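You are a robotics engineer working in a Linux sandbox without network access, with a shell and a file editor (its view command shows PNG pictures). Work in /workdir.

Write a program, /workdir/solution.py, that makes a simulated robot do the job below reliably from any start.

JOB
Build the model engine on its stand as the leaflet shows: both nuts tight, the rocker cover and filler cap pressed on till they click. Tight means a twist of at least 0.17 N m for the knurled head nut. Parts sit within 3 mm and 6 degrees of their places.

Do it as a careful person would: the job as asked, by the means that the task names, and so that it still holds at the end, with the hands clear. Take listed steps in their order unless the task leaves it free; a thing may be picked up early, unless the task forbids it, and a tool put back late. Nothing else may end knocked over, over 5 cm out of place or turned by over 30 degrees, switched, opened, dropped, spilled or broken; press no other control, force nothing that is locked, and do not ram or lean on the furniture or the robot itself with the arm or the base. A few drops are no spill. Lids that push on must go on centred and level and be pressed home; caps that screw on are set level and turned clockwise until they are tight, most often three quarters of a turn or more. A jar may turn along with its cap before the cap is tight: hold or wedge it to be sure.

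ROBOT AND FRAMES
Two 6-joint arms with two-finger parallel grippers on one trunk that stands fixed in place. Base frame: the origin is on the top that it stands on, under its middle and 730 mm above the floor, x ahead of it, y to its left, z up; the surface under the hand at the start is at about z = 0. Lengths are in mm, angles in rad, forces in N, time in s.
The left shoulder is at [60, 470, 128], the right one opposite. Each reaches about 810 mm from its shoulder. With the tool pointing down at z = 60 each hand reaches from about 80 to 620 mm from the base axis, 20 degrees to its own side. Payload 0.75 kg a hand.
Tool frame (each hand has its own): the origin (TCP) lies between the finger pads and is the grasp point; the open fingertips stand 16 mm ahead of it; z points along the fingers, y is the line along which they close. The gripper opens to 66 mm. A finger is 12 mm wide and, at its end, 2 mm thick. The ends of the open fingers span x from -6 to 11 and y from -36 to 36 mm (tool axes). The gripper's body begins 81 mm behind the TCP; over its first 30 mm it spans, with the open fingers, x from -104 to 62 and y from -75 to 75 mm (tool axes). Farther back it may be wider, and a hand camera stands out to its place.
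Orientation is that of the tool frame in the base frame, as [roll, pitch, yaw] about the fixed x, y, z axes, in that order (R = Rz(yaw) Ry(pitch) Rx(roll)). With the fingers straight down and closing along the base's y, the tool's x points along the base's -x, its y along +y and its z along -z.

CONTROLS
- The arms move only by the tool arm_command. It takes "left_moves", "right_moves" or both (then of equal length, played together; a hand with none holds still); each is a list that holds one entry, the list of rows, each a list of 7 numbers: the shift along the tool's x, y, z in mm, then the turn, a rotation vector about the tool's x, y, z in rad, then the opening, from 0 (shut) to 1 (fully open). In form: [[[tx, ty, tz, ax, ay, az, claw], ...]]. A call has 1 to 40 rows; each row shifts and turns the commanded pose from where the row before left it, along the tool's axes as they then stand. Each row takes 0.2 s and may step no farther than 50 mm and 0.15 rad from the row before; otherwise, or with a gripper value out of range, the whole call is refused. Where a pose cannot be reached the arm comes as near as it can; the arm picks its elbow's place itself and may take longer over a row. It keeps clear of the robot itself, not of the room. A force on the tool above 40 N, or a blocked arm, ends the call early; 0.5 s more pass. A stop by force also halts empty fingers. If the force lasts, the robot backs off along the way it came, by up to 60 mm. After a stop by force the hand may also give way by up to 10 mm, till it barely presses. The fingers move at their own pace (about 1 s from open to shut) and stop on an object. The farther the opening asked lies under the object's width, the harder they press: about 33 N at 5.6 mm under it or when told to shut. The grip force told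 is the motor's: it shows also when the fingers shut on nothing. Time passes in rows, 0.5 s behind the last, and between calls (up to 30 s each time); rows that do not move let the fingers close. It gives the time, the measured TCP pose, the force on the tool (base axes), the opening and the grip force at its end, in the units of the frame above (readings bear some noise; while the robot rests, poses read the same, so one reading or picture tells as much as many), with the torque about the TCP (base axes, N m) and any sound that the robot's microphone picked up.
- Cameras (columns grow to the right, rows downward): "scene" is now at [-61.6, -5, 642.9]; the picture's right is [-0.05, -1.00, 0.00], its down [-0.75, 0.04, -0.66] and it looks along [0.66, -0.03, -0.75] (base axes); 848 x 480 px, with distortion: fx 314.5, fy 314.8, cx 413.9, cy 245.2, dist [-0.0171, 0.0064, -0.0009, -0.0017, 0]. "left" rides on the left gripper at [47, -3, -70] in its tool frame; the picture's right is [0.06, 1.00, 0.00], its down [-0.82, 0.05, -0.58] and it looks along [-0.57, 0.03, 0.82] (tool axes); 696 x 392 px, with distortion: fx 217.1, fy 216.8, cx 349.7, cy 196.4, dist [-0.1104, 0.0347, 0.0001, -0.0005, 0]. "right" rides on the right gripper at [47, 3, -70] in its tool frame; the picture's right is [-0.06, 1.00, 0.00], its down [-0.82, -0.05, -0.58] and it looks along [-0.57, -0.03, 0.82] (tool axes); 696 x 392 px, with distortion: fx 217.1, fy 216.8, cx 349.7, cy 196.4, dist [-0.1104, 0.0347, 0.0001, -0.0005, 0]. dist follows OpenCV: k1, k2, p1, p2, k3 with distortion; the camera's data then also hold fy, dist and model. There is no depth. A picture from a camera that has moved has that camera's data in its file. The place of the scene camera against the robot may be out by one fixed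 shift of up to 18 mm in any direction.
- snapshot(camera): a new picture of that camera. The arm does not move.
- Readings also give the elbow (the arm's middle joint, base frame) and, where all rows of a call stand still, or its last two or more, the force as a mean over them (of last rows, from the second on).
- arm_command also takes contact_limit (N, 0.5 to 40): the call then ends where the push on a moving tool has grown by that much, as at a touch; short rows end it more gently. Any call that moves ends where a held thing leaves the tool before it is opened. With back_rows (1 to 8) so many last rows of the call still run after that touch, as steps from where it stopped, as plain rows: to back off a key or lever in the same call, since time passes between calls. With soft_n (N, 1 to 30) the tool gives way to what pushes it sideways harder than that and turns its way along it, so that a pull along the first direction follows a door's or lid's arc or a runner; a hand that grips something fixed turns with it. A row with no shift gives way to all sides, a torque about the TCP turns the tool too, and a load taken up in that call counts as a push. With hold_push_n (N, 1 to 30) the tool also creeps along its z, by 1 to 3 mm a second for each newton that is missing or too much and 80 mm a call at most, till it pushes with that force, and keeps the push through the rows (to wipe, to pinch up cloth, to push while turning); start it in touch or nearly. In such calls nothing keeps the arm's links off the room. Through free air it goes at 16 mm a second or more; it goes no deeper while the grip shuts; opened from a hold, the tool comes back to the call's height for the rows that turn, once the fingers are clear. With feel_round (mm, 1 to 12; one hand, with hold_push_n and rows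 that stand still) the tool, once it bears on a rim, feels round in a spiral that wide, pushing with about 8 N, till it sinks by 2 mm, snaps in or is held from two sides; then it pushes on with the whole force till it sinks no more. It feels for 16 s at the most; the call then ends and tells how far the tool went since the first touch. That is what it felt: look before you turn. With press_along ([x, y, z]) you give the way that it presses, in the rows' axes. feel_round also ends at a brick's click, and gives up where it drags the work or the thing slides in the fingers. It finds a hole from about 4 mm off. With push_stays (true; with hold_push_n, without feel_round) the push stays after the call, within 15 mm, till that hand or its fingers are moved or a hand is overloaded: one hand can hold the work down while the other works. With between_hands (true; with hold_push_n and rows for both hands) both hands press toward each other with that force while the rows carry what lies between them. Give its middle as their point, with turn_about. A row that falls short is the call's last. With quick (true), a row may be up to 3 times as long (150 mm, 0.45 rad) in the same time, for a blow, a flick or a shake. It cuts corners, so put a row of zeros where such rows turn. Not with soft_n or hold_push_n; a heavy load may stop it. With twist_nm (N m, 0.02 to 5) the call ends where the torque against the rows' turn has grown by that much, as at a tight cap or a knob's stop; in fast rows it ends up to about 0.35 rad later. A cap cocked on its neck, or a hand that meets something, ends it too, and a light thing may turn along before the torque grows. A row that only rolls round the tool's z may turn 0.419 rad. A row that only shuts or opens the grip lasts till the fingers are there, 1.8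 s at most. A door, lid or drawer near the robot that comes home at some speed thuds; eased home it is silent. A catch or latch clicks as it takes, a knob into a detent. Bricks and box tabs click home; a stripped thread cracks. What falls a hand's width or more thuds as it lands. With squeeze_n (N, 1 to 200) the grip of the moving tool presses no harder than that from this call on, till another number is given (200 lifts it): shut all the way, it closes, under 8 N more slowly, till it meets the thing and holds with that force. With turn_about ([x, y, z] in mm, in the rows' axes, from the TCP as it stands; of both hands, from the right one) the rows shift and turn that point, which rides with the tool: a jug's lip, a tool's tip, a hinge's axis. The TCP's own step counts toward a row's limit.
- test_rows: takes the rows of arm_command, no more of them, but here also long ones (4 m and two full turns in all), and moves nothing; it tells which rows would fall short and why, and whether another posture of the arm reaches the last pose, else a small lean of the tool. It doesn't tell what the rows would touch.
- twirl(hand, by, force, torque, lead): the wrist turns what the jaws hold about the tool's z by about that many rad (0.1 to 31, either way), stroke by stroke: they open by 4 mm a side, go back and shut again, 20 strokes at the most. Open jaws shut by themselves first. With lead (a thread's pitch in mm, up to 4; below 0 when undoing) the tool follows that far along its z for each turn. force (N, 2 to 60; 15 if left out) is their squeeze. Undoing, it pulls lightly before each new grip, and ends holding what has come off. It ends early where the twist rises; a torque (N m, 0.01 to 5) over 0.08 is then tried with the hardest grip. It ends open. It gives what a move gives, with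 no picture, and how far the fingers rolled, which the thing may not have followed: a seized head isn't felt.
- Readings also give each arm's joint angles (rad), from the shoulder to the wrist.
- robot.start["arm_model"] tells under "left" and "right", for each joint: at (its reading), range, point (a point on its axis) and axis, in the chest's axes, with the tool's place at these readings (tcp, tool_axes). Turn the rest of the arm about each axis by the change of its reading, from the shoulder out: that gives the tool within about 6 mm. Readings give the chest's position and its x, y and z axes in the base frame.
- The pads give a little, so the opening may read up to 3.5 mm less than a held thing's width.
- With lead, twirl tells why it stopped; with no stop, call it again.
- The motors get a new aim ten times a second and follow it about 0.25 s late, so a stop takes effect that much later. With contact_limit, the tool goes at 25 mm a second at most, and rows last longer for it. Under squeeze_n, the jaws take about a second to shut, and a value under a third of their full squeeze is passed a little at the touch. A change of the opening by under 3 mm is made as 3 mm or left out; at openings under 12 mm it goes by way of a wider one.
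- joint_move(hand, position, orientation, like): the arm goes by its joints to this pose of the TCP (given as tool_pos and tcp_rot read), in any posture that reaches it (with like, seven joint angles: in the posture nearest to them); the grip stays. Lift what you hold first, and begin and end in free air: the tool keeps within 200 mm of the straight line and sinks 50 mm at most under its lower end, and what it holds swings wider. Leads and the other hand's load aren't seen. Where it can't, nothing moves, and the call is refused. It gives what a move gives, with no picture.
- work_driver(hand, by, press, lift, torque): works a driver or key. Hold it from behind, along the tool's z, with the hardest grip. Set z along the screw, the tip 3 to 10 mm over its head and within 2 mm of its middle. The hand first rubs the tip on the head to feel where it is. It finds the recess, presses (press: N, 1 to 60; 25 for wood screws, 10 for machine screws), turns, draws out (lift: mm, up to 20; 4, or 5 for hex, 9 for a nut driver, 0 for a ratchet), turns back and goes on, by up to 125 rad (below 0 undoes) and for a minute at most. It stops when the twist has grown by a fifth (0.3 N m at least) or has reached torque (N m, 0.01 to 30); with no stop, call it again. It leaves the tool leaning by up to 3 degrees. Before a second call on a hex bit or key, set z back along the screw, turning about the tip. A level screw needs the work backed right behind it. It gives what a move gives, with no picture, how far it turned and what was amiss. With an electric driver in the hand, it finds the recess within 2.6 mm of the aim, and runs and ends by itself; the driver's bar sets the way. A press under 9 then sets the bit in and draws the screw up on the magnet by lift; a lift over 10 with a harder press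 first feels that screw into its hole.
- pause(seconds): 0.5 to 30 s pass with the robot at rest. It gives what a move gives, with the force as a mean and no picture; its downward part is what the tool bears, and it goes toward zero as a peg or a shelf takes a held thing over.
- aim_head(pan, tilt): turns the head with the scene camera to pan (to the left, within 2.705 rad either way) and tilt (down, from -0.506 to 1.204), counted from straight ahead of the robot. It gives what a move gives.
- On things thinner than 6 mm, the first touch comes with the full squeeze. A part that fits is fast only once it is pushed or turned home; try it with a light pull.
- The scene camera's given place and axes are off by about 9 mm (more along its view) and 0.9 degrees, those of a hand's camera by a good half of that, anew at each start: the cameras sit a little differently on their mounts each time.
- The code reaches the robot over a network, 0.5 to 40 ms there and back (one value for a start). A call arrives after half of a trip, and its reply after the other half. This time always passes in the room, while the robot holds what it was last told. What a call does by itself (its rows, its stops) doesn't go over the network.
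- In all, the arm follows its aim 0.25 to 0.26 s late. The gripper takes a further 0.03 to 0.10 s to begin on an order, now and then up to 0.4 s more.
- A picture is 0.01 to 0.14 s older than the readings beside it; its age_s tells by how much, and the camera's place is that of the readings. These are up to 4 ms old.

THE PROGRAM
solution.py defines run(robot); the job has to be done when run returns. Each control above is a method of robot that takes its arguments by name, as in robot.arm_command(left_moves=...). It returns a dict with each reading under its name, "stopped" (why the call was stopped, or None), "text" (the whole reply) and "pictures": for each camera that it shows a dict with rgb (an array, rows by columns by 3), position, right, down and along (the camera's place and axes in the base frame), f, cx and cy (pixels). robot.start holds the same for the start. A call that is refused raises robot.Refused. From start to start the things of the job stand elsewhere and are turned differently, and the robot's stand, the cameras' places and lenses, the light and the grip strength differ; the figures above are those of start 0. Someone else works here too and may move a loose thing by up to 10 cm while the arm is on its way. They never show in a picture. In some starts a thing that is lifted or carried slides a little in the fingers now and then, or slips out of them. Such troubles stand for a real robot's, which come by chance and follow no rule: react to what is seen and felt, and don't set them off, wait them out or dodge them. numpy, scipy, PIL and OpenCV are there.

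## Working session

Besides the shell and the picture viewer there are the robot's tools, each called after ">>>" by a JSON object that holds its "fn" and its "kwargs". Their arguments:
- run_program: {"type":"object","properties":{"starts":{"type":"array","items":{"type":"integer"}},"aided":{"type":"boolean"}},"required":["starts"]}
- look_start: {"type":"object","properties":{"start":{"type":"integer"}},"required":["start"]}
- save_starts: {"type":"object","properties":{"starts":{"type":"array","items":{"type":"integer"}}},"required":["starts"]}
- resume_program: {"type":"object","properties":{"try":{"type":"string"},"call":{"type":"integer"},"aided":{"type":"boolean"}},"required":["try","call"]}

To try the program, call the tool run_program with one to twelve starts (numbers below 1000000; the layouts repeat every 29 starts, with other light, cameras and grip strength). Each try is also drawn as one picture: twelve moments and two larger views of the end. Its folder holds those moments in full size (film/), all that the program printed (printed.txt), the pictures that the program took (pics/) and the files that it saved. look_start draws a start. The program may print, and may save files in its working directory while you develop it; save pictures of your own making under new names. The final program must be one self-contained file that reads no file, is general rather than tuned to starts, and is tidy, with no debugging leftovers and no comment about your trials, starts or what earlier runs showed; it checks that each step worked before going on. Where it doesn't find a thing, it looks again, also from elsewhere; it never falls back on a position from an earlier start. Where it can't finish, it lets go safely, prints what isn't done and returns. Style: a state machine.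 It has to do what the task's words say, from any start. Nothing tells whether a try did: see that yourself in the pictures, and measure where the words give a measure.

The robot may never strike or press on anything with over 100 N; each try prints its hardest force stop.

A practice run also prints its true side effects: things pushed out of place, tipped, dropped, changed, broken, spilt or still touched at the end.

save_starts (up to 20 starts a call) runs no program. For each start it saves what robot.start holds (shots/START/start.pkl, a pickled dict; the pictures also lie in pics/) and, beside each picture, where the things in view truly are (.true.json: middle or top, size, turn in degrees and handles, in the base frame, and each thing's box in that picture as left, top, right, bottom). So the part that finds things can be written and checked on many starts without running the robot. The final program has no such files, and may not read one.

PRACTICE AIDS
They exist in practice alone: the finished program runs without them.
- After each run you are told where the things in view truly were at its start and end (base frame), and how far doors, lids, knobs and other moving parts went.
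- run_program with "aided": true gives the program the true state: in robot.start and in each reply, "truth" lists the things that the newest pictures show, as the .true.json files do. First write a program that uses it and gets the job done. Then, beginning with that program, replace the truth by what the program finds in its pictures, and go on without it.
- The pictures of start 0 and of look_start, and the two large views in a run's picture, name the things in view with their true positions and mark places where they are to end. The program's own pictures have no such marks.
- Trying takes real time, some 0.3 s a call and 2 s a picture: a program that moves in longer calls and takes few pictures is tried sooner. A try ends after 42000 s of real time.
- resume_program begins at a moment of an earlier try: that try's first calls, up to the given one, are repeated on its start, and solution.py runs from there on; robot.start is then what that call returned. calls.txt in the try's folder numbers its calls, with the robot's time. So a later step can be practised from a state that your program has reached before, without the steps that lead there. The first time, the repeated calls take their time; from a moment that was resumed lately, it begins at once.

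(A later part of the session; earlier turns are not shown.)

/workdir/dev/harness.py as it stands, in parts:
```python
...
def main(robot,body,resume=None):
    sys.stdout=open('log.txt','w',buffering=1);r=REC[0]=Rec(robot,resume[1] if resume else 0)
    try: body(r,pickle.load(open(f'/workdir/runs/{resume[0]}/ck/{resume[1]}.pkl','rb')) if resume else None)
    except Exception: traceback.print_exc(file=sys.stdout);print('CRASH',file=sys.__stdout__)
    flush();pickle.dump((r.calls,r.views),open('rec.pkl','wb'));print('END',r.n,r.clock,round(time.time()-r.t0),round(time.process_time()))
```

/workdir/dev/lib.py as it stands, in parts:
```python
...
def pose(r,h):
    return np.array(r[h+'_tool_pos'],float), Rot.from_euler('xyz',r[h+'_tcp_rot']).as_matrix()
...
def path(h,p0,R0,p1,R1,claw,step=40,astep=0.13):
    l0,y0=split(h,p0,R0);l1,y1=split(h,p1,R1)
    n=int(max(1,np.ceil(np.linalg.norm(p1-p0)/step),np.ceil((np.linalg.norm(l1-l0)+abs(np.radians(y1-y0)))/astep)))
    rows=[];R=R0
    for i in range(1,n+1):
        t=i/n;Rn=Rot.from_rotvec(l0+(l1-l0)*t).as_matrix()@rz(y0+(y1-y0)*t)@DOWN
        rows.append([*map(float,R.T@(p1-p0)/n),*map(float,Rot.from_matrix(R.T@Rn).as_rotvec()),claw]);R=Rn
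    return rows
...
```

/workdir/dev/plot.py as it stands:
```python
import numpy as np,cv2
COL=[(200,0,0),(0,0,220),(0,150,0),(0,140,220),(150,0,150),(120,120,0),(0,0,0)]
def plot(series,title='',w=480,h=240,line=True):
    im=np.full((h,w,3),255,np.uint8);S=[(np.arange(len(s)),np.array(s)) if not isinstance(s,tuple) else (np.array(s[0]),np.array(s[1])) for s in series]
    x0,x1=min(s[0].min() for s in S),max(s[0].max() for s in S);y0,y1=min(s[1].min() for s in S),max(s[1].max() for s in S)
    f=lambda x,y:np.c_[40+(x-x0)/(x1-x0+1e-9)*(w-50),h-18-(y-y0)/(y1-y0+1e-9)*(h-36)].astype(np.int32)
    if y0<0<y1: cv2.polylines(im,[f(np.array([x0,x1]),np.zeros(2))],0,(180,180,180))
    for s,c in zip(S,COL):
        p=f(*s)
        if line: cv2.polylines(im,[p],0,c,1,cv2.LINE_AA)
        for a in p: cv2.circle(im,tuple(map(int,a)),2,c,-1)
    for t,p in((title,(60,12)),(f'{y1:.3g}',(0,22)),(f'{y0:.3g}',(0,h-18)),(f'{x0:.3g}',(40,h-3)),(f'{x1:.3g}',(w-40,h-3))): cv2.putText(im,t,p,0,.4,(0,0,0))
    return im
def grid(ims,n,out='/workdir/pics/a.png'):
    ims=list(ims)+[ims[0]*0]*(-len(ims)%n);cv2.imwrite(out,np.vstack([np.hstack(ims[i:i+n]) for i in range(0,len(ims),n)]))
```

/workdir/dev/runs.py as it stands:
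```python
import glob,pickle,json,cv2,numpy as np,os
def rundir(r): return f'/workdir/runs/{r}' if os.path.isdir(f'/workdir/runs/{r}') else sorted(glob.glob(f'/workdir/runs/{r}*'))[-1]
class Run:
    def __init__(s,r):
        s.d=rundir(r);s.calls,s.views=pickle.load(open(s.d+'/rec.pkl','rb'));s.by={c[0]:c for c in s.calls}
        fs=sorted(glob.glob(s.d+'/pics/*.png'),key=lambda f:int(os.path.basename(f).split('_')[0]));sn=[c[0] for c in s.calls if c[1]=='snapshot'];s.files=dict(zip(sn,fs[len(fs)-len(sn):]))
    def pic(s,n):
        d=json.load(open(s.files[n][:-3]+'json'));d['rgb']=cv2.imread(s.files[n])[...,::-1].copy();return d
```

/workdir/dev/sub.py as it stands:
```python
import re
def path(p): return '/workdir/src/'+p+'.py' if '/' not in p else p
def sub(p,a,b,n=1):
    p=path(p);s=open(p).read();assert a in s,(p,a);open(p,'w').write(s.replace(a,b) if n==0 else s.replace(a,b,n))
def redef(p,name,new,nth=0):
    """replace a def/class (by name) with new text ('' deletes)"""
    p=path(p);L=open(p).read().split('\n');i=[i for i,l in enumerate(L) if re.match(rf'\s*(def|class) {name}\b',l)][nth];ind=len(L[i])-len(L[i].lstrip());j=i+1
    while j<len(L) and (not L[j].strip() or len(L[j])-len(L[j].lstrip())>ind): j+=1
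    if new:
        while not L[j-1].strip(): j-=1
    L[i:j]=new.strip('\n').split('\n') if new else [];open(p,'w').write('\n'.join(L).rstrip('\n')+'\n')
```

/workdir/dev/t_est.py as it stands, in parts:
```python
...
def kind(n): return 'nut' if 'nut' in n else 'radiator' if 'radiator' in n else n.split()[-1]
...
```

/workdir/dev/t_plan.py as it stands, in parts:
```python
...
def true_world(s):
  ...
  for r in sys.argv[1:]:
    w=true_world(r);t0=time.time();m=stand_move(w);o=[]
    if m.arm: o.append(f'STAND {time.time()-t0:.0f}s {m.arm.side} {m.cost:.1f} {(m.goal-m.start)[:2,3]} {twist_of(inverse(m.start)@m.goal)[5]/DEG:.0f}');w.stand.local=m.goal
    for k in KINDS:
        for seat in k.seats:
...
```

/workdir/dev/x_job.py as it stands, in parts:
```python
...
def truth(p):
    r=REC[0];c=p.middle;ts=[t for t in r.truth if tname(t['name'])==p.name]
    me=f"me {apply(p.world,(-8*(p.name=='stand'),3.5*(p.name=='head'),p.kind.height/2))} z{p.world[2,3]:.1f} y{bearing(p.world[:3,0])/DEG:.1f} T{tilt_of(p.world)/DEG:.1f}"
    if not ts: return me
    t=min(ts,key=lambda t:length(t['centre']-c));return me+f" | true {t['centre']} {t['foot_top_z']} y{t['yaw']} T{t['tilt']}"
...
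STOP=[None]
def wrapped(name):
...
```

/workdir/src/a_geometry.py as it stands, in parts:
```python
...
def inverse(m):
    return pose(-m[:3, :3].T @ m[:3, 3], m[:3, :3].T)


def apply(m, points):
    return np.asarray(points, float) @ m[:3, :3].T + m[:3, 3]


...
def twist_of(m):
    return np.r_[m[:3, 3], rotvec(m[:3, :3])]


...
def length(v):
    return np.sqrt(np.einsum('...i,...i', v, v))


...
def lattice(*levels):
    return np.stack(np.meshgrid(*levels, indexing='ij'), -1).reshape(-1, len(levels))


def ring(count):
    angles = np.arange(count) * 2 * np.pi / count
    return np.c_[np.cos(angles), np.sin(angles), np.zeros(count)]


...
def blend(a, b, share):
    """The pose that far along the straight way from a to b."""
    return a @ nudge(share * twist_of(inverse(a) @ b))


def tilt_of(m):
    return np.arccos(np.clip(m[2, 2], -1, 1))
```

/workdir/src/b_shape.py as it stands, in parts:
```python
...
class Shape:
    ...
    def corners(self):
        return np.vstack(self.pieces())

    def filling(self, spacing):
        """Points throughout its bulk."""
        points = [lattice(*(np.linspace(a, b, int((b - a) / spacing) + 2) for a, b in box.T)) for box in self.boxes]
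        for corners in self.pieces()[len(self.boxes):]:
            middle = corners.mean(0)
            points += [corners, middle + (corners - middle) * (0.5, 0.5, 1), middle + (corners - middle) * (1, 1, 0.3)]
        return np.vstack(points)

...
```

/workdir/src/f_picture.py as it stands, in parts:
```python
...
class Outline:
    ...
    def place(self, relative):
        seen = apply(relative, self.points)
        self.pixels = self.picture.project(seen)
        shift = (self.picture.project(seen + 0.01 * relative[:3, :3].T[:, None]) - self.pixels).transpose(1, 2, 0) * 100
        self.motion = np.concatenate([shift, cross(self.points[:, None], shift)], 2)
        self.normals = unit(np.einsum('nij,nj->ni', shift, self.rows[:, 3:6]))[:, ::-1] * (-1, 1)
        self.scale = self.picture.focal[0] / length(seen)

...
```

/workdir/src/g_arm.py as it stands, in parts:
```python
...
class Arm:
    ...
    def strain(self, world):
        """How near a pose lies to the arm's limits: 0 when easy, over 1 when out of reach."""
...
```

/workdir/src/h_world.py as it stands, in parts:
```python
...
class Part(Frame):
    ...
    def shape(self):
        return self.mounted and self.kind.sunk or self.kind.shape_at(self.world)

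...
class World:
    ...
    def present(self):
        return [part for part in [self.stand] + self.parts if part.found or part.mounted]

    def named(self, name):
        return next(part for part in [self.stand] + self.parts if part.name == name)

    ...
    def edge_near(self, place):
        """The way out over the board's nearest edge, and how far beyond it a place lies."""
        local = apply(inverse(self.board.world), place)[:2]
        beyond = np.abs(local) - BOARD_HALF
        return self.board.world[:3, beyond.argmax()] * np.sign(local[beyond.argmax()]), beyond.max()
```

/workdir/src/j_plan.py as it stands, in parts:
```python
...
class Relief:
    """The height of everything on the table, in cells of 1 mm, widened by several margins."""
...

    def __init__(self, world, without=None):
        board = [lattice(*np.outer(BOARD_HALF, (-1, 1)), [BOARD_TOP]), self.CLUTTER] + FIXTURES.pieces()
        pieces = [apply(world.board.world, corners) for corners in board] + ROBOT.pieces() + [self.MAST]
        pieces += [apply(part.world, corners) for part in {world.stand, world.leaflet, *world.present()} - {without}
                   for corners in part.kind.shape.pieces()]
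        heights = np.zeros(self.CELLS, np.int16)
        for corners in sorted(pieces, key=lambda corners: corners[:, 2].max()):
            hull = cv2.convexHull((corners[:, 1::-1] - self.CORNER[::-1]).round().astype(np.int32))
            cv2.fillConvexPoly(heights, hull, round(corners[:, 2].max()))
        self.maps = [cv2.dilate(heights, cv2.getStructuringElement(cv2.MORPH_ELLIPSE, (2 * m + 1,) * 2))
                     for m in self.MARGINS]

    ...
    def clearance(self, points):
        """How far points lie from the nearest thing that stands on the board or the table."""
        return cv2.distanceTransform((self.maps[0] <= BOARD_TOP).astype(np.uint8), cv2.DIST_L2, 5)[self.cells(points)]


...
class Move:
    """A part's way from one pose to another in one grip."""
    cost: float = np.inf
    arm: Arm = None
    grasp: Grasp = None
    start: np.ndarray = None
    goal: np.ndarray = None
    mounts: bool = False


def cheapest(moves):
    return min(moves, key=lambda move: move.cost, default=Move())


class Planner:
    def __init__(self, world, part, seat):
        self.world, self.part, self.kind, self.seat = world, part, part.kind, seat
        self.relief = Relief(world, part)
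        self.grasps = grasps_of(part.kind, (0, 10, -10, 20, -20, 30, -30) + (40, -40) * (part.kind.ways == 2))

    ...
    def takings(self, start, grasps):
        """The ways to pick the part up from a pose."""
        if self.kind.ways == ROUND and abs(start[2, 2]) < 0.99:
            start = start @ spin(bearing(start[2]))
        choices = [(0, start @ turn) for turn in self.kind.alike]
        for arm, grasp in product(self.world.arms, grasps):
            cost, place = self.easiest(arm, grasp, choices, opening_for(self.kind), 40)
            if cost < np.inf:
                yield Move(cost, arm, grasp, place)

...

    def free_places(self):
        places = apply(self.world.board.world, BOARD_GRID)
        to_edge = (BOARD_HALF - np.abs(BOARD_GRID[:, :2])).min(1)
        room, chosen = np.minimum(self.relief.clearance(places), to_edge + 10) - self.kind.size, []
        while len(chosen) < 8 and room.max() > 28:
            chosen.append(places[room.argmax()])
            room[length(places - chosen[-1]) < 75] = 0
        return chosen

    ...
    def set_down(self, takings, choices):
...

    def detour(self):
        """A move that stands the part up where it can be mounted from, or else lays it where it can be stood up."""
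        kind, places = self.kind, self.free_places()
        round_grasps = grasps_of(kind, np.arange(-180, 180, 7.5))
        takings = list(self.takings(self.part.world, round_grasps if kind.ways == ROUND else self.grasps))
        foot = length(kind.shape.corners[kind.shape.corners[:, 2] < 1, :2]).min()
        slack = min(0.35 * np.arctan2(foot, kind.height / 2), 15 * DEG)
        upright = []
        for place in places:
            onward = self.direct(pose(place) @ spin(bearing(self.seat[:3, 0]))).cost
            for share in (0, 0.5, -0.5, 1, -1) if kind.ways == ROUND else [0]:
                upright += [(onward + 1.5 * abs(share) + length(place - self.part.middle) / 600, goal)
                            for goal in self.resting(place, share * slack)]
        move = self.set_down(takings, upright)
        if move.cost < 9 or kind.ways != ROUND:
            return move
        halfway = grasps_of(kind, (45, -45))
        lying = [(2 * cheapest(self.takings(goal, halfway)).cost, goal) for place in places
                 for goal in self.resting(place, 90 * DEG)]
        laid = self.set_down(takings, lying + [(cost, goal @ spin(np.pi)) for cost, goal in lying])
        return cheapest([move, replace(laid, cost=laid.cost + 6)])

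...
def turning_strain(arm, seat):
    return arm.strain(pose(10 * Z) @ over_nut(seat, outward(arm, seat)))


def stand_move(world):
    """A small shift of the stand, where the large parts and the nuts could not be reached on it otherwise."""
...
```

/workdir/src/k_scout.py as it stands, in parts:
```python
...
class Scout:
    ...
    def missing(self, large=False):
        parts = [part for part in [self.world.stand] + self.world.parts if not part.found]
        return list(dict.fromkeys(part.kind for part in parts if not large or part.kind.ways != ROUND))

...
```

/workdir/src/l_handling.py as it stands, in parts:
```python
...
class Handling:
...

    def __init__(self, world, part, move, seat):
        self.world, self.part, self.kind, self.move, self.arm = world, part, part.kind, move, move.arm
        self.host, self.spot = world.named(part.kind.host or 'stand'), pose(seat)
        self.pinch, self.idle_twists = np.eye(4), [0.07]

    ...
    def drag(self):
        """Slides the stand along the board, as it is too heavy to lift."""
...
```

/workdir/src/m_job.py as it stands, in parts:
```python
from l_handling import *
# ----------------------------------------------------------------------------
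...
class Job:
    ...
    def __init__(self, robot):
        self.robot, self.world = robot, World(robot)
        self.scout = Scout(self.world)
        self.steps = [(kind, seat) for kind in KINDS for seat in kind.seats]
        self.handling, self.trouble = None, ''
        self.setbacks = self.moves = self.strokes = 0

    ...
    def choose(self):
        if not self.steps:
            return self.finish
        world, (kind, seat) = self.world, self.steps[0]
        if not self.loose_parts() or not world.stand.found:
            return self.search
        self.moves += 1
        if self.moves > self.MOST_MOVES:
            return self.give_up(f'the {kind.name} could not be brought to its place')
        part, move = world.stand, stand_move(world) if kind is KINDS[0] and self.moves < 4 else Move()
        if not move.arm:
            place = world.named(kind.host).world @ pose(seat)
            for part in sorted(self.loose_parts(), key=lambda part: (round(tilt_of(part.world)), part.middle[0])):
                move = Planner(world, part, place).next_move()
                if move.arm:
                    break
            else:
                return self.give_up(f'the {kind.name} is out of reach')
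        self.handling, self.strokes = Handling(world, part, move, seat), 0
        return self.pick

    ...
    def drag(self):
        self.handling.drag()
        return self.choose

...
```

```bash
cd /workdir; ls shots/2/pics; cat dev/mech.py | head -40; cat dev/ov.py; cat dev/calls.py
```

```text
000_left.json
000_left.png
000_left.true.json
000_right.json
000_right.png
000_right.true.json
000_scene.json
000_scene.png
000_scene.true.json
from harness import *
from j_plan import *
import harness
KIND={k.name:k for k in KINDS}
PARK={'left':pose((270,380,230),DOWN),'right':pose((300,-400,230),DOWN)}
MOVED=spread((25,25,1),(1,1,8))
def tname(n):
    for k in KINDS[::-1]+[STAND]:
        if (k.name in n and not(k.name=='head' and ('gasket' in n or 'nut' in n))): return k.name
def tpose(t):
    k=tname(t['name']);c=t['centre'];T=pose([c[0],c[1],t['foot_top_z'][0]],rot(t['yaw']*DEG*Z))
    return T@pose(8*X) if k=='stand' else T@pose(-3.5*Y) if k=='head' else T
class Mech:
    def __init__(s,robot):
        s.robot=robot;s.w=w=World(robot);s.i=0
        for a in w.arms: a.take_aim(a.linkage.angles(PARK[a.side]))
        robot.aim_head(pan=0,tilt=1.0);d=robot.snapshot(camera='scene')['pictures']['scene'];w.scene.put(GROUND,camera_pose(d),spread((7,7,11),.7))
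        for t in robot.truth:
            k=tname(t['name'])
            if not k: continue
            p=next(p for p in [w.stand]+w.parts if p.name==k and not p.found);p.put(GROUND,tpose(t),spread((2,2,.4),(.2,.2,1.5)));p.found=True
        g=w.named('gasket').world;w.board.put(GROUND,pose(g[:3,3]*(1,1,0),g[:3,:3])@spin(90*DEG)@pose((-30,-212,0)),spread((3,3,.1),(.01,.01,1)))
        v=View(w,w.scene,d)
        for p in [w.stand,w.named('block'),w.named('head'),w.named('gasket'),w.named('rocker cover'),w.board]: v.track(p)
        print(fits(v))
        for a,near in zip(w.arms,('block','head')):
            for p,yaw,lean,h in((w.named(near),-70,0,150),(w.named(near),60,0,130),(w.stand,100,25,190),(w.stand,0,20,190),(w.stand,-100,25,190)):
                d=(p.world[:3,3]-a.linkage.shoulder)*(1,1,0);R=rot(bearing(d)*Z)@rot(-lean*DEG*Y)@rot(yaw*DEG*Z)@DOWN
                T=lifted(a,pose(p.world[:3,3]*(1,1,0)+h*Z-unit(d)*h*np.tan(lean*DEG)*.7,R),0)
                s.fly(a,T);v=s.look(a,(p,MOVED),tag='cal')
                if not yaw: w.check_mount(a,robot.snapshot(camera=a.side)['pictures'][a.side])
            print(a.tool.errors[:2]/DEG,a.camera.local[:3,3]);s.fly(a,PARK[a.side])
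    def look(s,arm,*focus,tag=''):
        w=s.w;v=w.view(arm)
        for p,lee in focus: v.track(p,lee)
        for p in w.present():
            if p not in v.fits and p.kind.ways<3 and not isinstance(p.parent,TrueTool) and (arm is None or length((inverse(arm.camera.world)@p.world)[:3,3])<300): v.track(p,None,.5)
        print(f'  [{s.robot.n}] {tag} look',fits(v));return v
    def truth(s,p):
        c=apply(p.world,Z*p.kind.height/2);ts=[t for t in s.robot.truth if tname(t['name'])==p.name]
# usage: ov.py run [-z zoom] [-c cols] [-p partname] [-n] calls...
import sys,pickle,glob,cv2,numpy as np,argparse
sys.path.insert(0,'/workdir/dev')
from plot import grid
ap=argparse.ArgumentParser();ap.add_argument('run');ap.add_argument('calls',nargs='+');ap.add_argument('-z',type=float,default=1);ap.add_argument('-c',type=int,default=2);ap.add_argument('-p');ap.add_argument('-n',action='store_true');ap.add_argument('-s',type=int,default=400);a=ap.parse_args()
from runs import Run;R=Run(a.run);V={v[0]:v for v in R.views};ims=[];ns=[]
for c in a.calls: ns+=[n for n in V if int(c.split('-')[0])<=n<=int(c.split('-')[-1])]
for n in ns:
    _,cam,fs=V[n][:3];im=cv2.imread(R.files[n]);im=(255*(im/255.)**.75).astype(np.uint8);z=a.z;o=np.zeros(2);size=(int(696*z),int(392*z))
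    if cam=='scene': o=np.array([76,44.])
    if a.p:
        f=[f for f in fs if a.p in f[0]];size=(a.s,a.s);o=((f[0][1].min(0)+f[0][1].max(0))/2 if f else np.array([348,150]))-a.s/2/z
    im=cv2.warpAffine(im,np.array([[z,0,-o[0]*z],[0,z,-o[1]*z]],float),size,flags=cv2.INTER_CUBIC if z>1 else cv2.INTER_AREA)
    for f in ([] if a.n else fs):
        for p,h in zip((f[1]-o)*z,f[2] if f[2] is not None else np.ones(len(f[1]))): cv2.circle(im,(int(p[0]*16),int(p[1]*16)),12 if z<=1 else 18,((0,255,0) if f[6] is not False else (0,255,255)) if h>.5 else (255,0,255),-1,cv2.LINE_AA,4)
    if cam!='scene': im=cv2.rotate(im,cv2.ROTATE_180)
    cv2.putText(im,str(n),(4,16),0,.6,(0,255,255),2);ims.append(im)
grid(ims,min(a.c,len(ims)))
# usage: calls.py RUN a-b [truthname ...]
import sys;sys.path[:0]=['/workdir/dev','/workdir/src']
from runs import *
np.set_printoptions(suppress=True,linewidth=220,precision=1)
R=Run(sys.argv[1]);a,b=map(int,sys.argv[2].split('-'));side='left';pos=np.zeros(3)
for n,name,k,r,t,dt in R.calls:
    if 'left_moves' in k or k.get('hand')=='left': side='left'
    if 'right_moves' in k or k.get('hand')=='right': side='right'
    if side+'_tool_pos' in r: pos=np.array(r[side+'_tool_pos'])
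    if not a<=n<=b: continue
    if name=='snapshot':
        o=[]
        for w in sys.argv[3:]:
            ts=[x for x in t or [] if w in x['name']]
            if ts: x=min(ts,key=lambda x:np.linalg.norm(x['centre']-pos));o.append(f"{w}{x['centre']}{x['foot_top_z']}y{x['yaw']}T{x['tilt']}".replace('.0',''))
        print(n,'snap',k['camera'][0],*o)
    else:
        rows=np.array(k.get(side+'_moves',[[[0]*7]])[0]);print(n,name[:5],side[0],len(rows),f'{np.linalg.norm(rows[:,:3].sum(0)):.0f}mm',pos,'F',np.array(r[side+'_wrist_force']),'Mz',r[side+'_moment'][2],'w',r[side+'_width'],r.get('heard') or '',(r['stopped'] or '')[:50])
```

>>> {"fn": "look_start", "kwargs": {"start": 2}}

```text
clock: 0.0
left_tool_pos: [395.6, 468.6, 277.5]
left_tcp_rot: [3.14, -0.019, -3.14]
left_wrist_force: [-0.7, -0.4, -0.6]
left_moment: [0.0, -0.03, -0.05]
left_width: 66.0
left_finger_force: 0.2
left_joint angles: [0.005, -0.052, 0.0, 1.468, -0.002, 1.747, 0.007]
left_elbow: [103.0, 470.0, 431.0]
right_tool_pos: [327.5, -476.8, 282.8]
right_tcp_rot: [-3.14, -0.019, -3.141]
right_wrist_force: [1.0, -0.1, 0.2]
right_moment: [-0.03, -0.01, 0.01]
right_width: 66.0
right_finger_force: 0.0
right_joint angles: [-0.024, -0.278, 0.0, 1.682, -0.002, 1.756, -0.026]
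right_elbow: [35.1, -468.9, 433.0]
chest position: [0.1, -0.1, 128.0]
chest axes: [[1.0, 0.0004, 0.0], [-0.0004, 1.0, 0.0], [0.0, 0.0, 1.0]]
head pan, tilt: [-0.358, 0.906]
pictures: runs/024_start2/pics/000_scene.png, runs/024_start2/pics/000_right.png, runs/024_start2/pics/000_left.png
```

View /workdir/runs/024_start2/pics/000_scene.png

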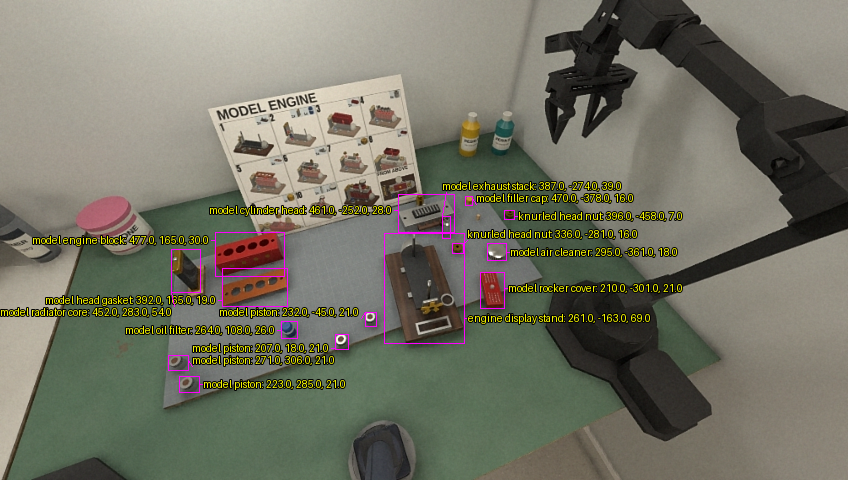

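```bash
cd /workdir; cat > /tmp/a.py <<'E'
import sys; sys.path[:0]=['/workdir/dev','/workdir/src']
from t_plan import *
np.set_printoptions(precision=2)
world=true_world(2);stand=world.stand;needs={}
for part in world.present():
    if part.kind.host == 'stand' and part.kind.ways != ROUND:
        planner = Planner(world, part, None)
        over = pose(part.kind.seats[0]) @ pose((part.kind.depth + 15) * Z)
        needs[part.name]=[(move.arm, over @ turn @ move.grasp.tool) for turn in part.kind.alike for move in planner.takings(part.world, planner.grasps)]
        print(part.name,[(m.arm.side[0],round(180-tilt_of(m.grasp.tool)/DEG)) for m in planner.takings(part.world, planner.grasps)])
pl=Planner(world,stand,None);bulk=STAND.shape.filling(10)
for sh,t in (((0,0),0),((0,20),0),((0,30),0),((0,40),0),((0,20),-12),((0,30),-12),((0,20),12),((0,20),22),((0,30),22),((0,40),22),((15,40),28),((0,45),28),((0,30),-22),((0,45),-28),((0,0),28),((0,0),-28)):
    goal = pose(stand.world[:3, 3] + (*sh,0), rot(t * DEG * Z) @ stand.world[:3, :3])
    room = min(pl.relief.room(apply(blend(stand.world, goal, share), bulk) + 6 * Z, 0) for share in (0.5, 1))
    print(sh,t,room,{k:round(float(min(a.strain(goal@tl) for a,tl in v)),2) for k,v in needs.items()})
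E
OMP_NUM_THREADS=1 python3 /tmp/a.py
```

```text
radiator [('l', 0), ('l', 10), ('l', 10), ('l', 20), ('l', 20), ('l', 30), ('l', 30), ('l', 40), ('l', 40)]
block [('l', 0), ('l', 10), ('l', 10), ('l', 20), ('l', 20), ('l', 30), ('l', 30)]
gasket [('l', 0), ('l', 10), ('l', 10), ('l', 20), ('l', 20), ('l', 30), ('l', 30)]
head [('r', 0), ('r', 10), ('r', 10), ('r', 20), ('r', 20), ('r', 30), ('r', 30)]
(0, 0) 0 14 {'radiator': 2.16, 'block': 3.74, 'gasket': 3.39, 'head': 0.0}
(0, 20) 0 14 {'radiator': 1.39, 'block': 3.0, 'gasket': 2.64, 'head': 0.0}
(0, 30) 0 14 {'radiator': 1.0, 'block': 2.63, 'gasket': 2.26, 'head': 0.0}
(0, 40) 0 3 {'radiator': 0.61, 'block': 2.26, 'gasket': 1.89, 'head': 0.0}
(0, 20) -12 14 {'radiator': 0.0, 'block': 2.23, 'gasket': 1.84, 'head': 0.0}
(0, 30) -12 3 {'radiator': 0.0, 'block': 1.87, 'gasket': 1.47, 'head': 0.0}
(0, 20) 12 14 {'radiator': 3.28, 'block': 3.82, 'gasket': 3.49, 'head': 0.0}
(0, 20) 22 14 {'radiator': 3.78, 'block': 4.52, 'gasket': 4.21, 'head': 0.0}
(0, 30) 22 14 {'radiator': 3.42, 'block': 4.15, 'gasket': 3.84, 'head': 0.0}
(0, 40) 22 14 {'radiator': 3.07, 'block': 3.78, 'gasket': 3.46, 'head': 0.0}
(15, 40) 28 14 {'radiator': 3.14, 'block': 4.11, 'gasket': 3.8, 'head': 0.0}
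(0, 45) 28 14 {'radiator': 2.72, 'block': 3.66, 'gasket': 3.35, 'head': 0.0}
(0, 30) -22 0 {'radiator': 0.0, 'block': 1.3, 'gasket': 0.87, 'head': 0.0}
(0, 45) -28 0 {'radiator': 0.0, 'block': 0.45, 'gasket': 0.01, 'head': 0.0}
(0, 0) 28 14 {'radiator': 4.34, 'block': 5.16, 'gasket': 4.86, 'head': 0.0}
(0, 0) -28 7 {'radiator': 0.0, 'block': 2.09, 'gasket': 1.67, 'head': 0.0}
```

```bash
cd /workdir; cat > /tmp/e.py <<'E'
import sys; sys.path[:0]=['/workdir/dev']
from sub import *
sub('j_plan','''    def __init__(self, world, without=None):
        board = [lattice(*np.outer(BOARD_HALF, (-1, 1)), [BOARD_TOP]), self.CLUTTER] + FIXTURES.pieces()
        pieces = [apply(world.board.world, corners) for corners in board] + ROBOT.pieces() + [self.MAST]
        pieces += [apply(part.world, corners) for part in {world.stand, world.leaflet, *world.present()} - {without}
''','''    def __init__(self, world, *without, reserved=()):
        board = [lattice(*np.outer(BOARD_HALF, (-1, 1)), [BOARD_TOP]), self.CLUTTER] + FIXTURES.pieces()
        pieces = [apply(world.board.world, corners) for corners in board] + ROBOT.pieces() + [self.MAST, *reserved]
        pieces += [apply(part.world, corners) for part in {world.stand, world.leaflet, *world.present()} - {*without}
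''')
sub('j_plan','''    cost: float = np.inf
    arm: Arm = None
''','''    cost: float = np.inf
    part: Part = None
    arm: Arm = None
''')
sub('j_plan','yield Move(cost, arm, grasp, place)','yield Move(cost, self.part, arm, grasp, place)')
sub('j_plan','''    def __init__(self, world, part, seat):
        self.world, self.part, self.kind, self.seat = world, part, part.kind, seat
        self.relief = Relief(world, part)
''','''    def __init__(self, world, part, seat=None, reserved=()):
        self.world, self.part, self.kind, self.seat = world, part, part.kind, seat
        self.relief = Relief(world, part, reserved=reserved)
''')
redef('j_plan','stand_move','''
class StandPlanner:
    """Plans a small shift of the stand, where the large parts and the nuts could not be reached on it otherwise."""

    SHIFTS, TURNS = np.vstack([r * ring(24) for r in (20, 30, 42, 60, 80)]), (0, 12, -12, 24, -24, 36, -36)
    BULK, SUPPORTS = STAND.shape.filling(10), np.vstack([0.9 * STAND.shape.corners[:8:2], NIL])

    def __init__(self, world):
        self.world, self.start, self.needs = world, world.stand.world, []
        self.small = [part for part in world.present() if part.kind.ways == ROUND]
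        self.relief = Relief(world, world.stand, *self.small)
        for part in world.present():
            if part.kind.host == 'stand' and part.kind.ways != ROUND:
                planner, over = Planner(world, part), pose(part.kind.seats[0]) @ pose((part.kind.depth + 15) * Z)
                self.needs.append([(move.arm, over @ turn @ move.grasp.tool) for turn in part.kind.alike
                                   for move in planner.takings(part.world, planner.grasps)])

    def strain(self, place):
        nuts = [min(turning_strain(arm, place @ pose((x, 0, HEAD_TOP))) for arm in self.world.arms) for x in STUDS]
        return max(nuts + [min(arm.strain(place @ tool) for arm, tool in need) for need in self.needs if need])

    def stays_level(self, place):
        """Neither its feet nor its middle may come up to the board's edge, from either side."""
        before, after = (np.array([self.world.edge_near(point)[1] for point in apply(end, self.SUPPORTS)])
                         for end in (self.start, place))
        return (after * np.sign(before) > np.minimum(np.abs(before), 12) - 1).all()

    def swept(self, place):
        return np.vstack([apply(blend(self.start, place, share), self.BULK) for share in (0.5, 1)])

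    def in_the_way(self, place):
        swept = self.swept(place)[:, None, :2]
        return [part for part in self.small if length(part.middle - place[:3, 3]) < 200
                and length(swept - apply(part.world, part.kind.shape.corners)[:, :2]).min() < 9]

    def next_move(self):
        """The shift, or first the move of a small part that is in its way; no move where none is needed."""
        world, now, choices = self.world, self.strain(self.start), []
        if now < 0.8:
            return Move()
        for shift, turn in product(self.SHIFTS, self.TURNS):
            goal = pose(self.start[:3, 3] + shift, rot(turn * DEG * Z) @ self.start[:3, :3])
            room = self.stays_level(goal) and self.relief.room(self.swept(goal) + 6 * Z, 0)
            if room >= 7 and (after := self.strain(goal)) < min(now - 0.1, 0.9):
                choices.append((4 * after ** 2 + length(shift) / 40 + abs(turn) / 25 + 7 / room
                                + 3 * (len(self.in_the_way(goal)) + (length(shift) > 45) + (abs(turn) > 25)), goal))
        planner = Planner(world, world.stand)
        planner.relief = Relief(world)
        takings = list(planner.takings(self.start, planner.grasps))
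        planner.relief = self.relief
        move = planner.set_down(takings, choices)
        if move.arm and (obstacles := self.in_the_way(move.goal)):
            return Planner(world, obstacles[0], move.goal @ pose(STUD_TOP * Z), [self.swept(move.goal)]).detour()
        return move
''')
sub('m_job','''        part, move = world.stand, stand_move(world) if kind is KINDS[0] and self.moves < 4 else Move()
''','''        move = StandPlanner(world).next_move() if kind is KINDS[0] and self.moves < 6 else Move()
''')
sub('m_job','Handling(world, part, move, seat)','Handling(world, move, seat)')
sub('l_handling','''    def __init__(self, world, part, move, seat):
        self.world, self.part, self.kind, self.move, self.arm = world, part, part.kind, move, move.arm
        self.host, self.spot = world.named(part.kind.host or 'stand'), pose(seat)
''','''    def __init__(self, world, move, seat):
        self.world, self.move, self.arm, self.part, self.kind = world, move, move.arm, move.part, move.part.kind
        self.host, self.spot = world.named(self.kind.host or 'stand'), pose(seat)
''')
sub('/workdir/dev/t_plan.py',"""    w=true_world(r);t0=time.time();m=stand_move(w);o=[]
    if m.arm: o.append(f'STAND {time.time()-t0:.0f}s {m.arm.side} {m.cost:.1f} {(m.goal-m.start)[:2,3]} {twist_of(inverse(m.start)@m.goal)[5]/DEG:.0f}');w.stand.local=m.goal
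""","""    w=true_world(r);o=[]
    for i in range(4):
        t0=time.time();m=StandPlanner(w).next_move()
        if not m.arm: break
        o.append(f'MOVE {m.part.name} {time.time()-t0:.0f}s {m.arm.side} {m.cost:.1f} {(m.goal-m.start)[:2,3]} {twist_of(inverse(m.start)@m.goal)[5]/DEG:.0f}');m.part.local=m.goal
""")
E
python3 /tmp/e.py; (OMP_NUM_THREADS=1 python3 dev/t_plan.py $(seq 0 14) > /tmp/p1 2>&1 & OMP_NUM_THREADS=1 python3 dev/t_plan.py $(seq 15 28) > /tmp/p2 2>&1; wait); cat /tmp/p1 /tmp/p2
```

```text
0 ilter:r4.5/30
1 iston:T90l4.4/38,52>r0.5/0 iston:T90l4.5/38,52>r0.5/0
Traceback (most recent call last):
  File "/workdir/dev/t_plan.py", line 35, in <module>
    if not m.mounts or m.cost>2.9 or i: d.append(f'T{T0:.0f}'*int(T0>3)+f'{m.arm.side[0]}{m.cost:.1f}/'+','.join(str(round(180-tilt_of(e@m.grasp.tool)/DEG)) for e in (m.start,m.goal)[m.mounts:]))
                                                                                                        ~~~~~~~~^^^^^^^^^^^^^^^^^^^^^^^^^^^^^^^^^^^^^^^^^^^^^^^^^^^^^^^^^^^^^^^^^^^^^^^^^^^^^^^^^^
  File "/workdir/dev/t_plan.py", line 35, in <genexpr>
    if not m.mounts or m.cost>2.9 or i: d.append(f'T{T0:.0f}'*int(T0>3)+f'{m.arm.side[0]}{m.cost:.1f}/'+','.join(str(round(180-tilt_of(e@m.grasp.tool)/DEG)) for e in (m.start,m.goal)[m.mounts:]))
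                                                                                                                                       ~^~~~~~~~~~~~~
ValueError: matmul: Input operand 0 does not have enough dimensions (has 0, gufunc core with signature (n?,k),(k,m?)->(n?,m?) requires 1)
15
16 MOVE stand 5s right 3.6 [-42.   0.] 0 iston:T90r5.2/40,52>r0.5/0 eaner:T14r2.0/6,8>r1.1/10
17 iston:T90l4.5/38,52>r0.5/0
18 MOVE stand 8s right 3.1 [-19.3  -5.2] -12 cover:T18r2.8/18,0>r0.8/0
19 iston:T90l4.4/38,52>r0.5/0
20 MOVE stand 5s right 5.3 [-40.6  10.9] 12 ilter:l3.0/0,0>r2.0/20 stack:T90r4.8/45,45>r1.4/10
21 MOVE stand 5s left 4.7 [-40.6  10.9] 0 cover:T10r1.7/10,0>r0.7/0
22 ilter:l3.3/0 nut:T54r3.1/9,45>r0.7/0
23
24 r cap:T38r1.7/23,15>r0.5/0
25
26
27
28 iston:T90l4.3/45,45>l0.7/0
```

```bash
cd /workdir; cat > /tmp/e.py <<'E'
import sys; sys.path[:0]=['/workdir/dev']
from sub import *
sub('j_plan','''    return min(moves, key=lambda move: move.cost, default=Move())''','''    return min([Move(), *moves], key=lambda move: move.cost)''')
E
python3 /tmp/e.py; cat > /tmp/a.py <<'E'
import sys; sys.path[:0]=['/workdir/dev','/workdir/src']
from t_plan import *
np.set_printoptions(precision=2)
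world=true_world(2);s=StandPlanner(world)
print([world.edge_near(p)[1].round() for p in apply(s.start,s.SUPPORTS)])
for shift,turn in product(s.SHIFTS,s.TURNS):
    goal = pose(s.start[:3, 3] + shift, rot(turn * DEG * Z) @ s.start[:3, :3])
    if (a:=s.strain(goal))<.9: print(shift.round(),turn,round(a,2),s.stays_level(goal),np.array([world.edge_near(p)[1].round() for p in apply(goal,s.SUPPORTS)]),s.relief.room(s.swept(goal)+6*Z,0),[p.name for p in s.in_the_way(goal)])
E
OMP_NUM_THREADS=1 python3 /tmp/a.py
```

```text
[np.float64(39.0), np.float64(28.0), np.float64(-147.0), np.float64(-158.0), np.float64(-67.0)]
[ 8. 29.  0.] -36 0.76 False [  35.  -35. -104. -146.  -75.] 14 ['piston']
[ 0. 30.  0.] -36 0.65 False [  43.  -27.  -96. -154.  -67.] 14 ['piston']
[-8. 29.  0.] -36 0.62 False [  50.  -19.  -89. -158.  -59.] 14 ['piston']
[-15.  26.   0.] -36 0.67 False [  58.  -12.  -81. -151.  -52.] 14 ['piston']
[-21.  21.   0.] -36 0.8 False [  64.   -6.  -75. -145.  -46.] 14 ['piston']
[21. 36.  0.] -36 0.62 False [  22.  -48. -117. -133.  -88.] 14 ['piston']
[11. 41.  0.] -24 0.9 False [  35.  -17. -127. -142.  -78.] 14 ['piston']
[11. 41.  0.] -36 0.37 False [  32.  -38. -107. -143.  -78.] 14 ['piston']
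[ 0. 42.  0.] -24 0.76 False [  46.   -6. -116. -152.  -67.] 14 ['piston']
[ 0. 42.  0.] -36 0.22 False [  43.  -27.  -96. -154.  -67.] 14 ['piston']
[-11.  41.   0.] -24 0.73 False [  57.    5. -105. -157.  -56.] 14 ['piston']
[-11.  41.   0.] -36 0.18 False [  53.  -16.  -85. -155.  -56.] 14 ['piston']
[-21.  36.   0.] -24 0.81 True [  67.   15.  -95. -147.  -46.] 14 ['piston']
[-21.  36.   0.] -36 0.25 False [  64.   -6.  -75. -145.  -46.] 14 ['piston']
[-30.  30.   0.] -36 0.43 False [  72.    3.  -67. -136.  -37.] 14 ['piston']
[-36.  21.   0.] -36 0.7 False [  79.    9.  -60. -129.  -31.] 14 ['piston']
[42. 42.  0.] -36 0.64 False [   0.  -69. -139. -112. -109.] 14 ['piston']
[30. 52.  0.] -24 0.67 False [  16.  -36. -146. -122.  -97.] 14 ['piston']
[30. 52.  0.] -36 0.17 False [  13.  -57. -126. -124.  -97.] 14 ['piston']
[16. 58.  0.] -24 0.31 False [  31.  -21. -131. -137.  -82.] 14 ['piston']
[16. 58.  0.] -36 0.0 False [  27.  -42. -112. -139.  -82.] 14 ['piston']
[ 0. 60.  0.] -12 0.77 True [  45.   13. -133. -155.  -67.] 14 ['piston']
[ 0. 60.  0.] -24 0.11 False [  46.   -6. -116. -152.  -67.] 14 ['piston', 'piston']
[ 0. 60.  0.] -36 0.0 False [  43.  -27.  -96. -154.  -67.] 14 ['piston', 'piston']
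[-16.  58.   0.] -12 0.74 True [  60.   28. -117. -149.  -51.] 14 ['piston']
[-16.  58.   0.] -24 0.06 False [  62.   10. -100. -152.  -51.] 14 ['piston']
[-16.  58.   0.] -36 0.0 False [  58.  -11.  -81. -150.  -51.] 14 ['piston', 'piston']
[-30.  52.   0.] -12 0.88 True [  75.   43. -103. -135.  -37.] 14 ['piston']
[-30.  52.   0.] -24 0.19 True [  76.   24.  -86. -138.  -37.] 14 ['piston']
[-30.  52.   0.] -36 0.0 False [  73.    3.  -66. -136.  -37.] 14 ['piston', 'piston']
[-42.  42.   0.] -24 0.47 True [  89.   37.  -73. -125.  -25.] 14 ['piston']
[-42.  42.   0.] -36 0.0 True [  85.   15.  -54. -123.  -25.] 14 ['piston']
[-52.  30.   0.] -24 0.88 True [  98.   46.  -64. -116.  -15.] 14 []
[-52.  30.   0.] -36 0.28 True [  95.   25.  -44. -114.  -15.] 14 ['piston']
[-58.  16.   0.] -36 0.78 False [ 101.   31.  -38. -108.   -9.] 14 []
[57. 57.  0.] -24 0.79 False [ -10.  -62. -148.  -96. -124.] 14 ['piston']
[57. 57.  0.] -36 0.32 False [ -14.  -83. -153.  -98. -124.] 14 ['piston']
[40. 69.  0.] -12 0.78 False [   5.  -27. -147. -115. -107.] 14 ['piston']
[40. 69.  0.] -24 0.15 False [   6.  -46. -156. -112. -107.] 14 ['piston']
[40. 69.  0.] -36 0.0 False [   3.  -67. -136. -114. -107.] 14 ['piston']
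[21. 77.  0.] -12 0.31 False [  24.   -8. -154. -134.  -88.] 14 ['piston', 'piston']
[21. 77.  0.] -24 0.0 False [  25.  -26. -136. -132.  -88.] 14 ['piston', 'piston']
[21. 77.  0.] -36 0.0 False [  22.  -48. -117. -134.  -88.] 14 ['piston']
[ 0. 80.  0.] 0 0.8 True [  39.   28. -147. -158.  -67.] 14 ['piston']
[ 0. 80.  0.] -12 0.05 True [  45.   13. -133. -155.  -67.] 14 ['piston']
[ 0. 80.  0.] -24 0.0 False [  46.   -6. -116. -152.  -67.] 14 ['piston', 'piston']
[ 0. 80.  0.] -36 0.0 False [  43.  -27.  -96. -154.  -67.] 14 ['piston', 'piston']
[-21.  77.   0.] 0 0.77 True [  59.   48. -127. -137.  -46.] 14 ['piston']
[-21.  77.   0.] -12 0.0 True [  65.   33. -112. -144.  -46.] 14 ['piston']
[-21.  77.   0.] -24 0.0 True [  67.   15.  -95. -147.  -46.] 14 ['piston', 'piston']
[-21.  77.   0.] -36 0.0 False [  63.   -6.  -76. -145.  -46.] 14 ['piston', 'piston']
[-40.  69.   0.] -12 0.19 True [  85.   53.  -93. -125.  -27.] 14 ['piston']
[-40.  69.   0.] -24 0.0 True [  86.   34.  -76. -128.  -27.] 14 ['piston']
[-40.  69.   0.] -36 0.0 True [  83.   13.  -56. -126.  -27.] 14 ['piston', 'piston']
[-57.  57.   0.] -12 0.59 False [ 101.   69.  -76. -108.  -10.] 14 ['piston']
[-57.  57.   0.] -24 0.0 False [ 103.   51.  -59. -111.  -10.] 14 ['piston']
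[-57.  57.   0.] -36 0.0 False [  99.   30.  -40. -109.  -10.] 14 ['piston']
[-69.  40.   0.] -24 0.44 False [115.  64. -46. -98.   2.] 14 []
[-69.  40.   0.] -36 0.0 False [112.  42. -27. -96.   2.] 14 []
[-77.  21.   0.] -36 0.51 False [120.  50. -19. -89.  10.] 14 []
```

```bash
cd /workdir; cat > /tmp/e.py <<'E'
import sys; sys.path[:0]=['/workdir/dev']
from sub import *
sub('j_plan','np.minimum(np.abs(before), 12) - 1','np.minimum(np.abs(before), (12, 12, 12, 12, 40)) - 1')
E
python3 /tmp/e.py; cat > /tmp/a.py <<'E'
import sys; sys.path[:0]=['/workdir/dev','/workdir/src']
from t_plan import *
np.set_printoptions(precision=2)
world=true_world(2);s=StandPlanner(world)
sd=Planner.set_down
def f(self,t,c):
    m=sd(self,t,c);print(self.kind.name,len(t),len(c),sorted(round(x[0],1) for x in c)[:3],m.cost,m.arm and m.goal[:3,3]);return m
Planner.set_down=f
m=s.next_move()
E
OMP_NUM_THREADS=1 python3 /tmp/a.py
```

```text
stand 3 8 [np.float64(8.1), np.float64(9.0), np.float64(9.0)] 9.709559835592716 [ 247.96 -127.46    6.  ]
piston 0 960 [np.float64(0.6), np.float64(0.6), np.float64(0.6)] inf None
piston 0 384 [np.float64(0.6), np.float64(0.6), np.float64(0.6)] inf None
```

```bash
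cd /workdir; cat > /tmp/e.py <<'E'
import sys; sys.path[:0]=['/workdir/dev']
from sub import *
sub('j_plan','''    def __init__(self, world, part, seat=None, reserved=()):''','''    def __init__(self, world, part, seat=None):''')
sub('j_plan','Relief(world, part, reserved=reserved)','Relief(world, part)')
redef('j_plan','free_places','''
    def free_places(self, reserved):
        places, relief = apply(self.world.board.world, BOARD_GRID), Relief(self.world, self.part, reserved=reserved)
        to_edge = (BOARD_HALF - np.abs(BOARD_GRID[:, :2])).min(1)
        room, chosen = np.minimum(relief.clearance(places), to_edge + 10) - self.kind.size, []
        while len(chosen) < 8 and room.max() > 28:
            chosen.append(places[room.argmax()])
            room[length(places - chosen[-1]) < 75] = 0
        return chosen
''')
sub('j_plan','def detour(self):','def detour(self, *reserved):')
sub('j_plan','self.free_places()','self.free_places(reserved)')
sub('j_plan','move.goal @ pose(STUD_TOP * Z), [self.swept(move.goal)]).detour()','move.goal @ pose(STUD_TOP * Z)).detour(self.swept(move.goal))')
E
python3 /tmp/e.py; (OMP_NUM_THREADS=1 python3 dev/t_plan.py $(seq 2 7) > /tmp/p1 2>&1 & OMP_NUM_THREADS=1 python3 dev/t_plan.py $(seq 8 14) > /tmp/p2 2>&1; wait); cat /tmp/p1 /tmp/p2
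cat > dev/x_right.py <<'E'
from x_job import *
import x_job
def choose(s):
    w=s.world;s.moves+=1
    if s.moves>12: return s.finish
    m=StandPlanner(w).next_move() if s.moves<6 else Move()
    if not m.arm:
        S={'stand':w.stand.world}
        for k in KINDS:
            S[k.name]=S[k.host]@pose(k.seats[0])
            for p in w.present():
                if p.kind is k and not m.arm and (tilt_of(p.world)>7*DEG or k.name in('oil filter','block')):
                    n=Planner(w,p,S[k.name]).next_move()
                    if n.arm and not n.mounts: m=n
                    elif not n.arm: print('NO MOVE',k.name)
    if not m.arm:
        for p in w.present():
            if tilt_of(p.world)>3*DEG: print('TILTED',p.name,truth(p))
        print('MISSING',[k.name for k in s.scout.missing()]);return s.finish
    s.handling=Handling(w,m,(0,0,0));return s.pick
Job.choose=choose;wrapped('choose')
E
cat > solution.py <<'E'
import sys; sys.path[:0]=['/workdir/dev']
import harness,x_job,x_right
x_job.STOP[0]=lambda job,name: job.setbacks>=3
def run(robot): harness.main(robot,x_job.body)
E
```

```text
2 MOVE piston 4s left 1.1 [40. 78.] -3 MOVE stand 2s right 6.7 [-21.   36.4] -24 MOVE stand 2s right 2.6 [-5.2 19.3] 0 nut:T180r9.8/38,52>T90l4.3/45,45>r0.8/0
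3 MOVE stand 4s right 4.7 [-21.  -36.4] -24
4 eaner:T25r2.1/10,15>r1.0/10
5 MOVE stand 2s right 3.4 [-7.8 29. ] -12
6 MOVE stand 6s right 4.3 [-21.   36.4] -24 iston:T90l4.2/45,45>l1.0/10 iston:T90l8.1/22,22>T90l4.2/45,45>l1.2/0
7 MOVE stand 7s right 3.7 [-19.3  -5.2] -24 ilter:T90l5.4/45,45>l2.2/20
8 ilter:T90l7.9/15,15>T90l5.0/45,45>l1.9/10
9 iston:T90l4.0/38,52>r0.5/0 iston:T90l4.5/38,52>r0.5/0
10 iator:l3.6/40 ilter:l4.3/0,0>r3.4/0 iston:T90l4.4/45,45>l1.2/10
11 MOVE stand 12s right 3.0 [-26. -15.] 0 block:l3.0/30 iston:T90l4.5/38,52>r0.5/0 cover:T12r2.3/12,0>r0.8/0
12 iston:T90r6.3/33,53>r0.5/0 eaner:T25r2.0/10,15>r1.0/10
13
14 MOVE stand 5s right 3.5 [-17.3  10. ] 12
```

```bash
cd /workdir; cat > /tmp/e.py <<'E'
import sys; sys.path[:0]=['/workdir/dev']
from sub import *
sub('j_plan','''    def next_move(self):
        """The shift, or first the move of a small part that is in its way; no move where none is needed."""''','''    def next_move(self, bearable):
        """The shift, or first the move of a small part that is in its way; none while the strain is bearable."""''')
sub('j_plan','if now < 0.8:','if now < bearable:')
sub('m_job','''        move = StandPlanner(world).next_move() if kind is KINDS[0] and self.moves < 6 else Move()
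''','''        move = StandPlanner(world).next_move(0.8 + 0.1 * self.drags) if kind is KINDS[0] else Move()
''')
sub('m_job','self.setbacks = self.moves = self.strokes = 0','self.setbacks = self.moves = self.drags = self.strokes = 0')
sub('m_job','''        self.handling.drag()
''','''        self.drags += 1
        self.handling.drag()
''')
sub('/workdir/dev/t_plan.py','StandPlanner(w).next_move()','StandPlanner(w).next_move(.8+.1*sum("stand" in x for x in o))')
sub('/workdir/dev/x_right.py','StandPlanner(w).next_move() if s.moves<6 else Move()','StandPlanner(w).next_move(.8+.1*s.drags)')
E
python3 /tmp/e.py; OMP_NUM_THREADS=1 python3 dev/t_plan.py 2; cd dev; python3 -c "import x_right"
```

```text
2 MOVE piston 3s left 1.1 [40. 78.] -3 MOVE stand 2s right 6.7 [-21.   36.4] -24 nut:T180r9.8/38,52>T90l4.0/45,45>r0.7/0
```

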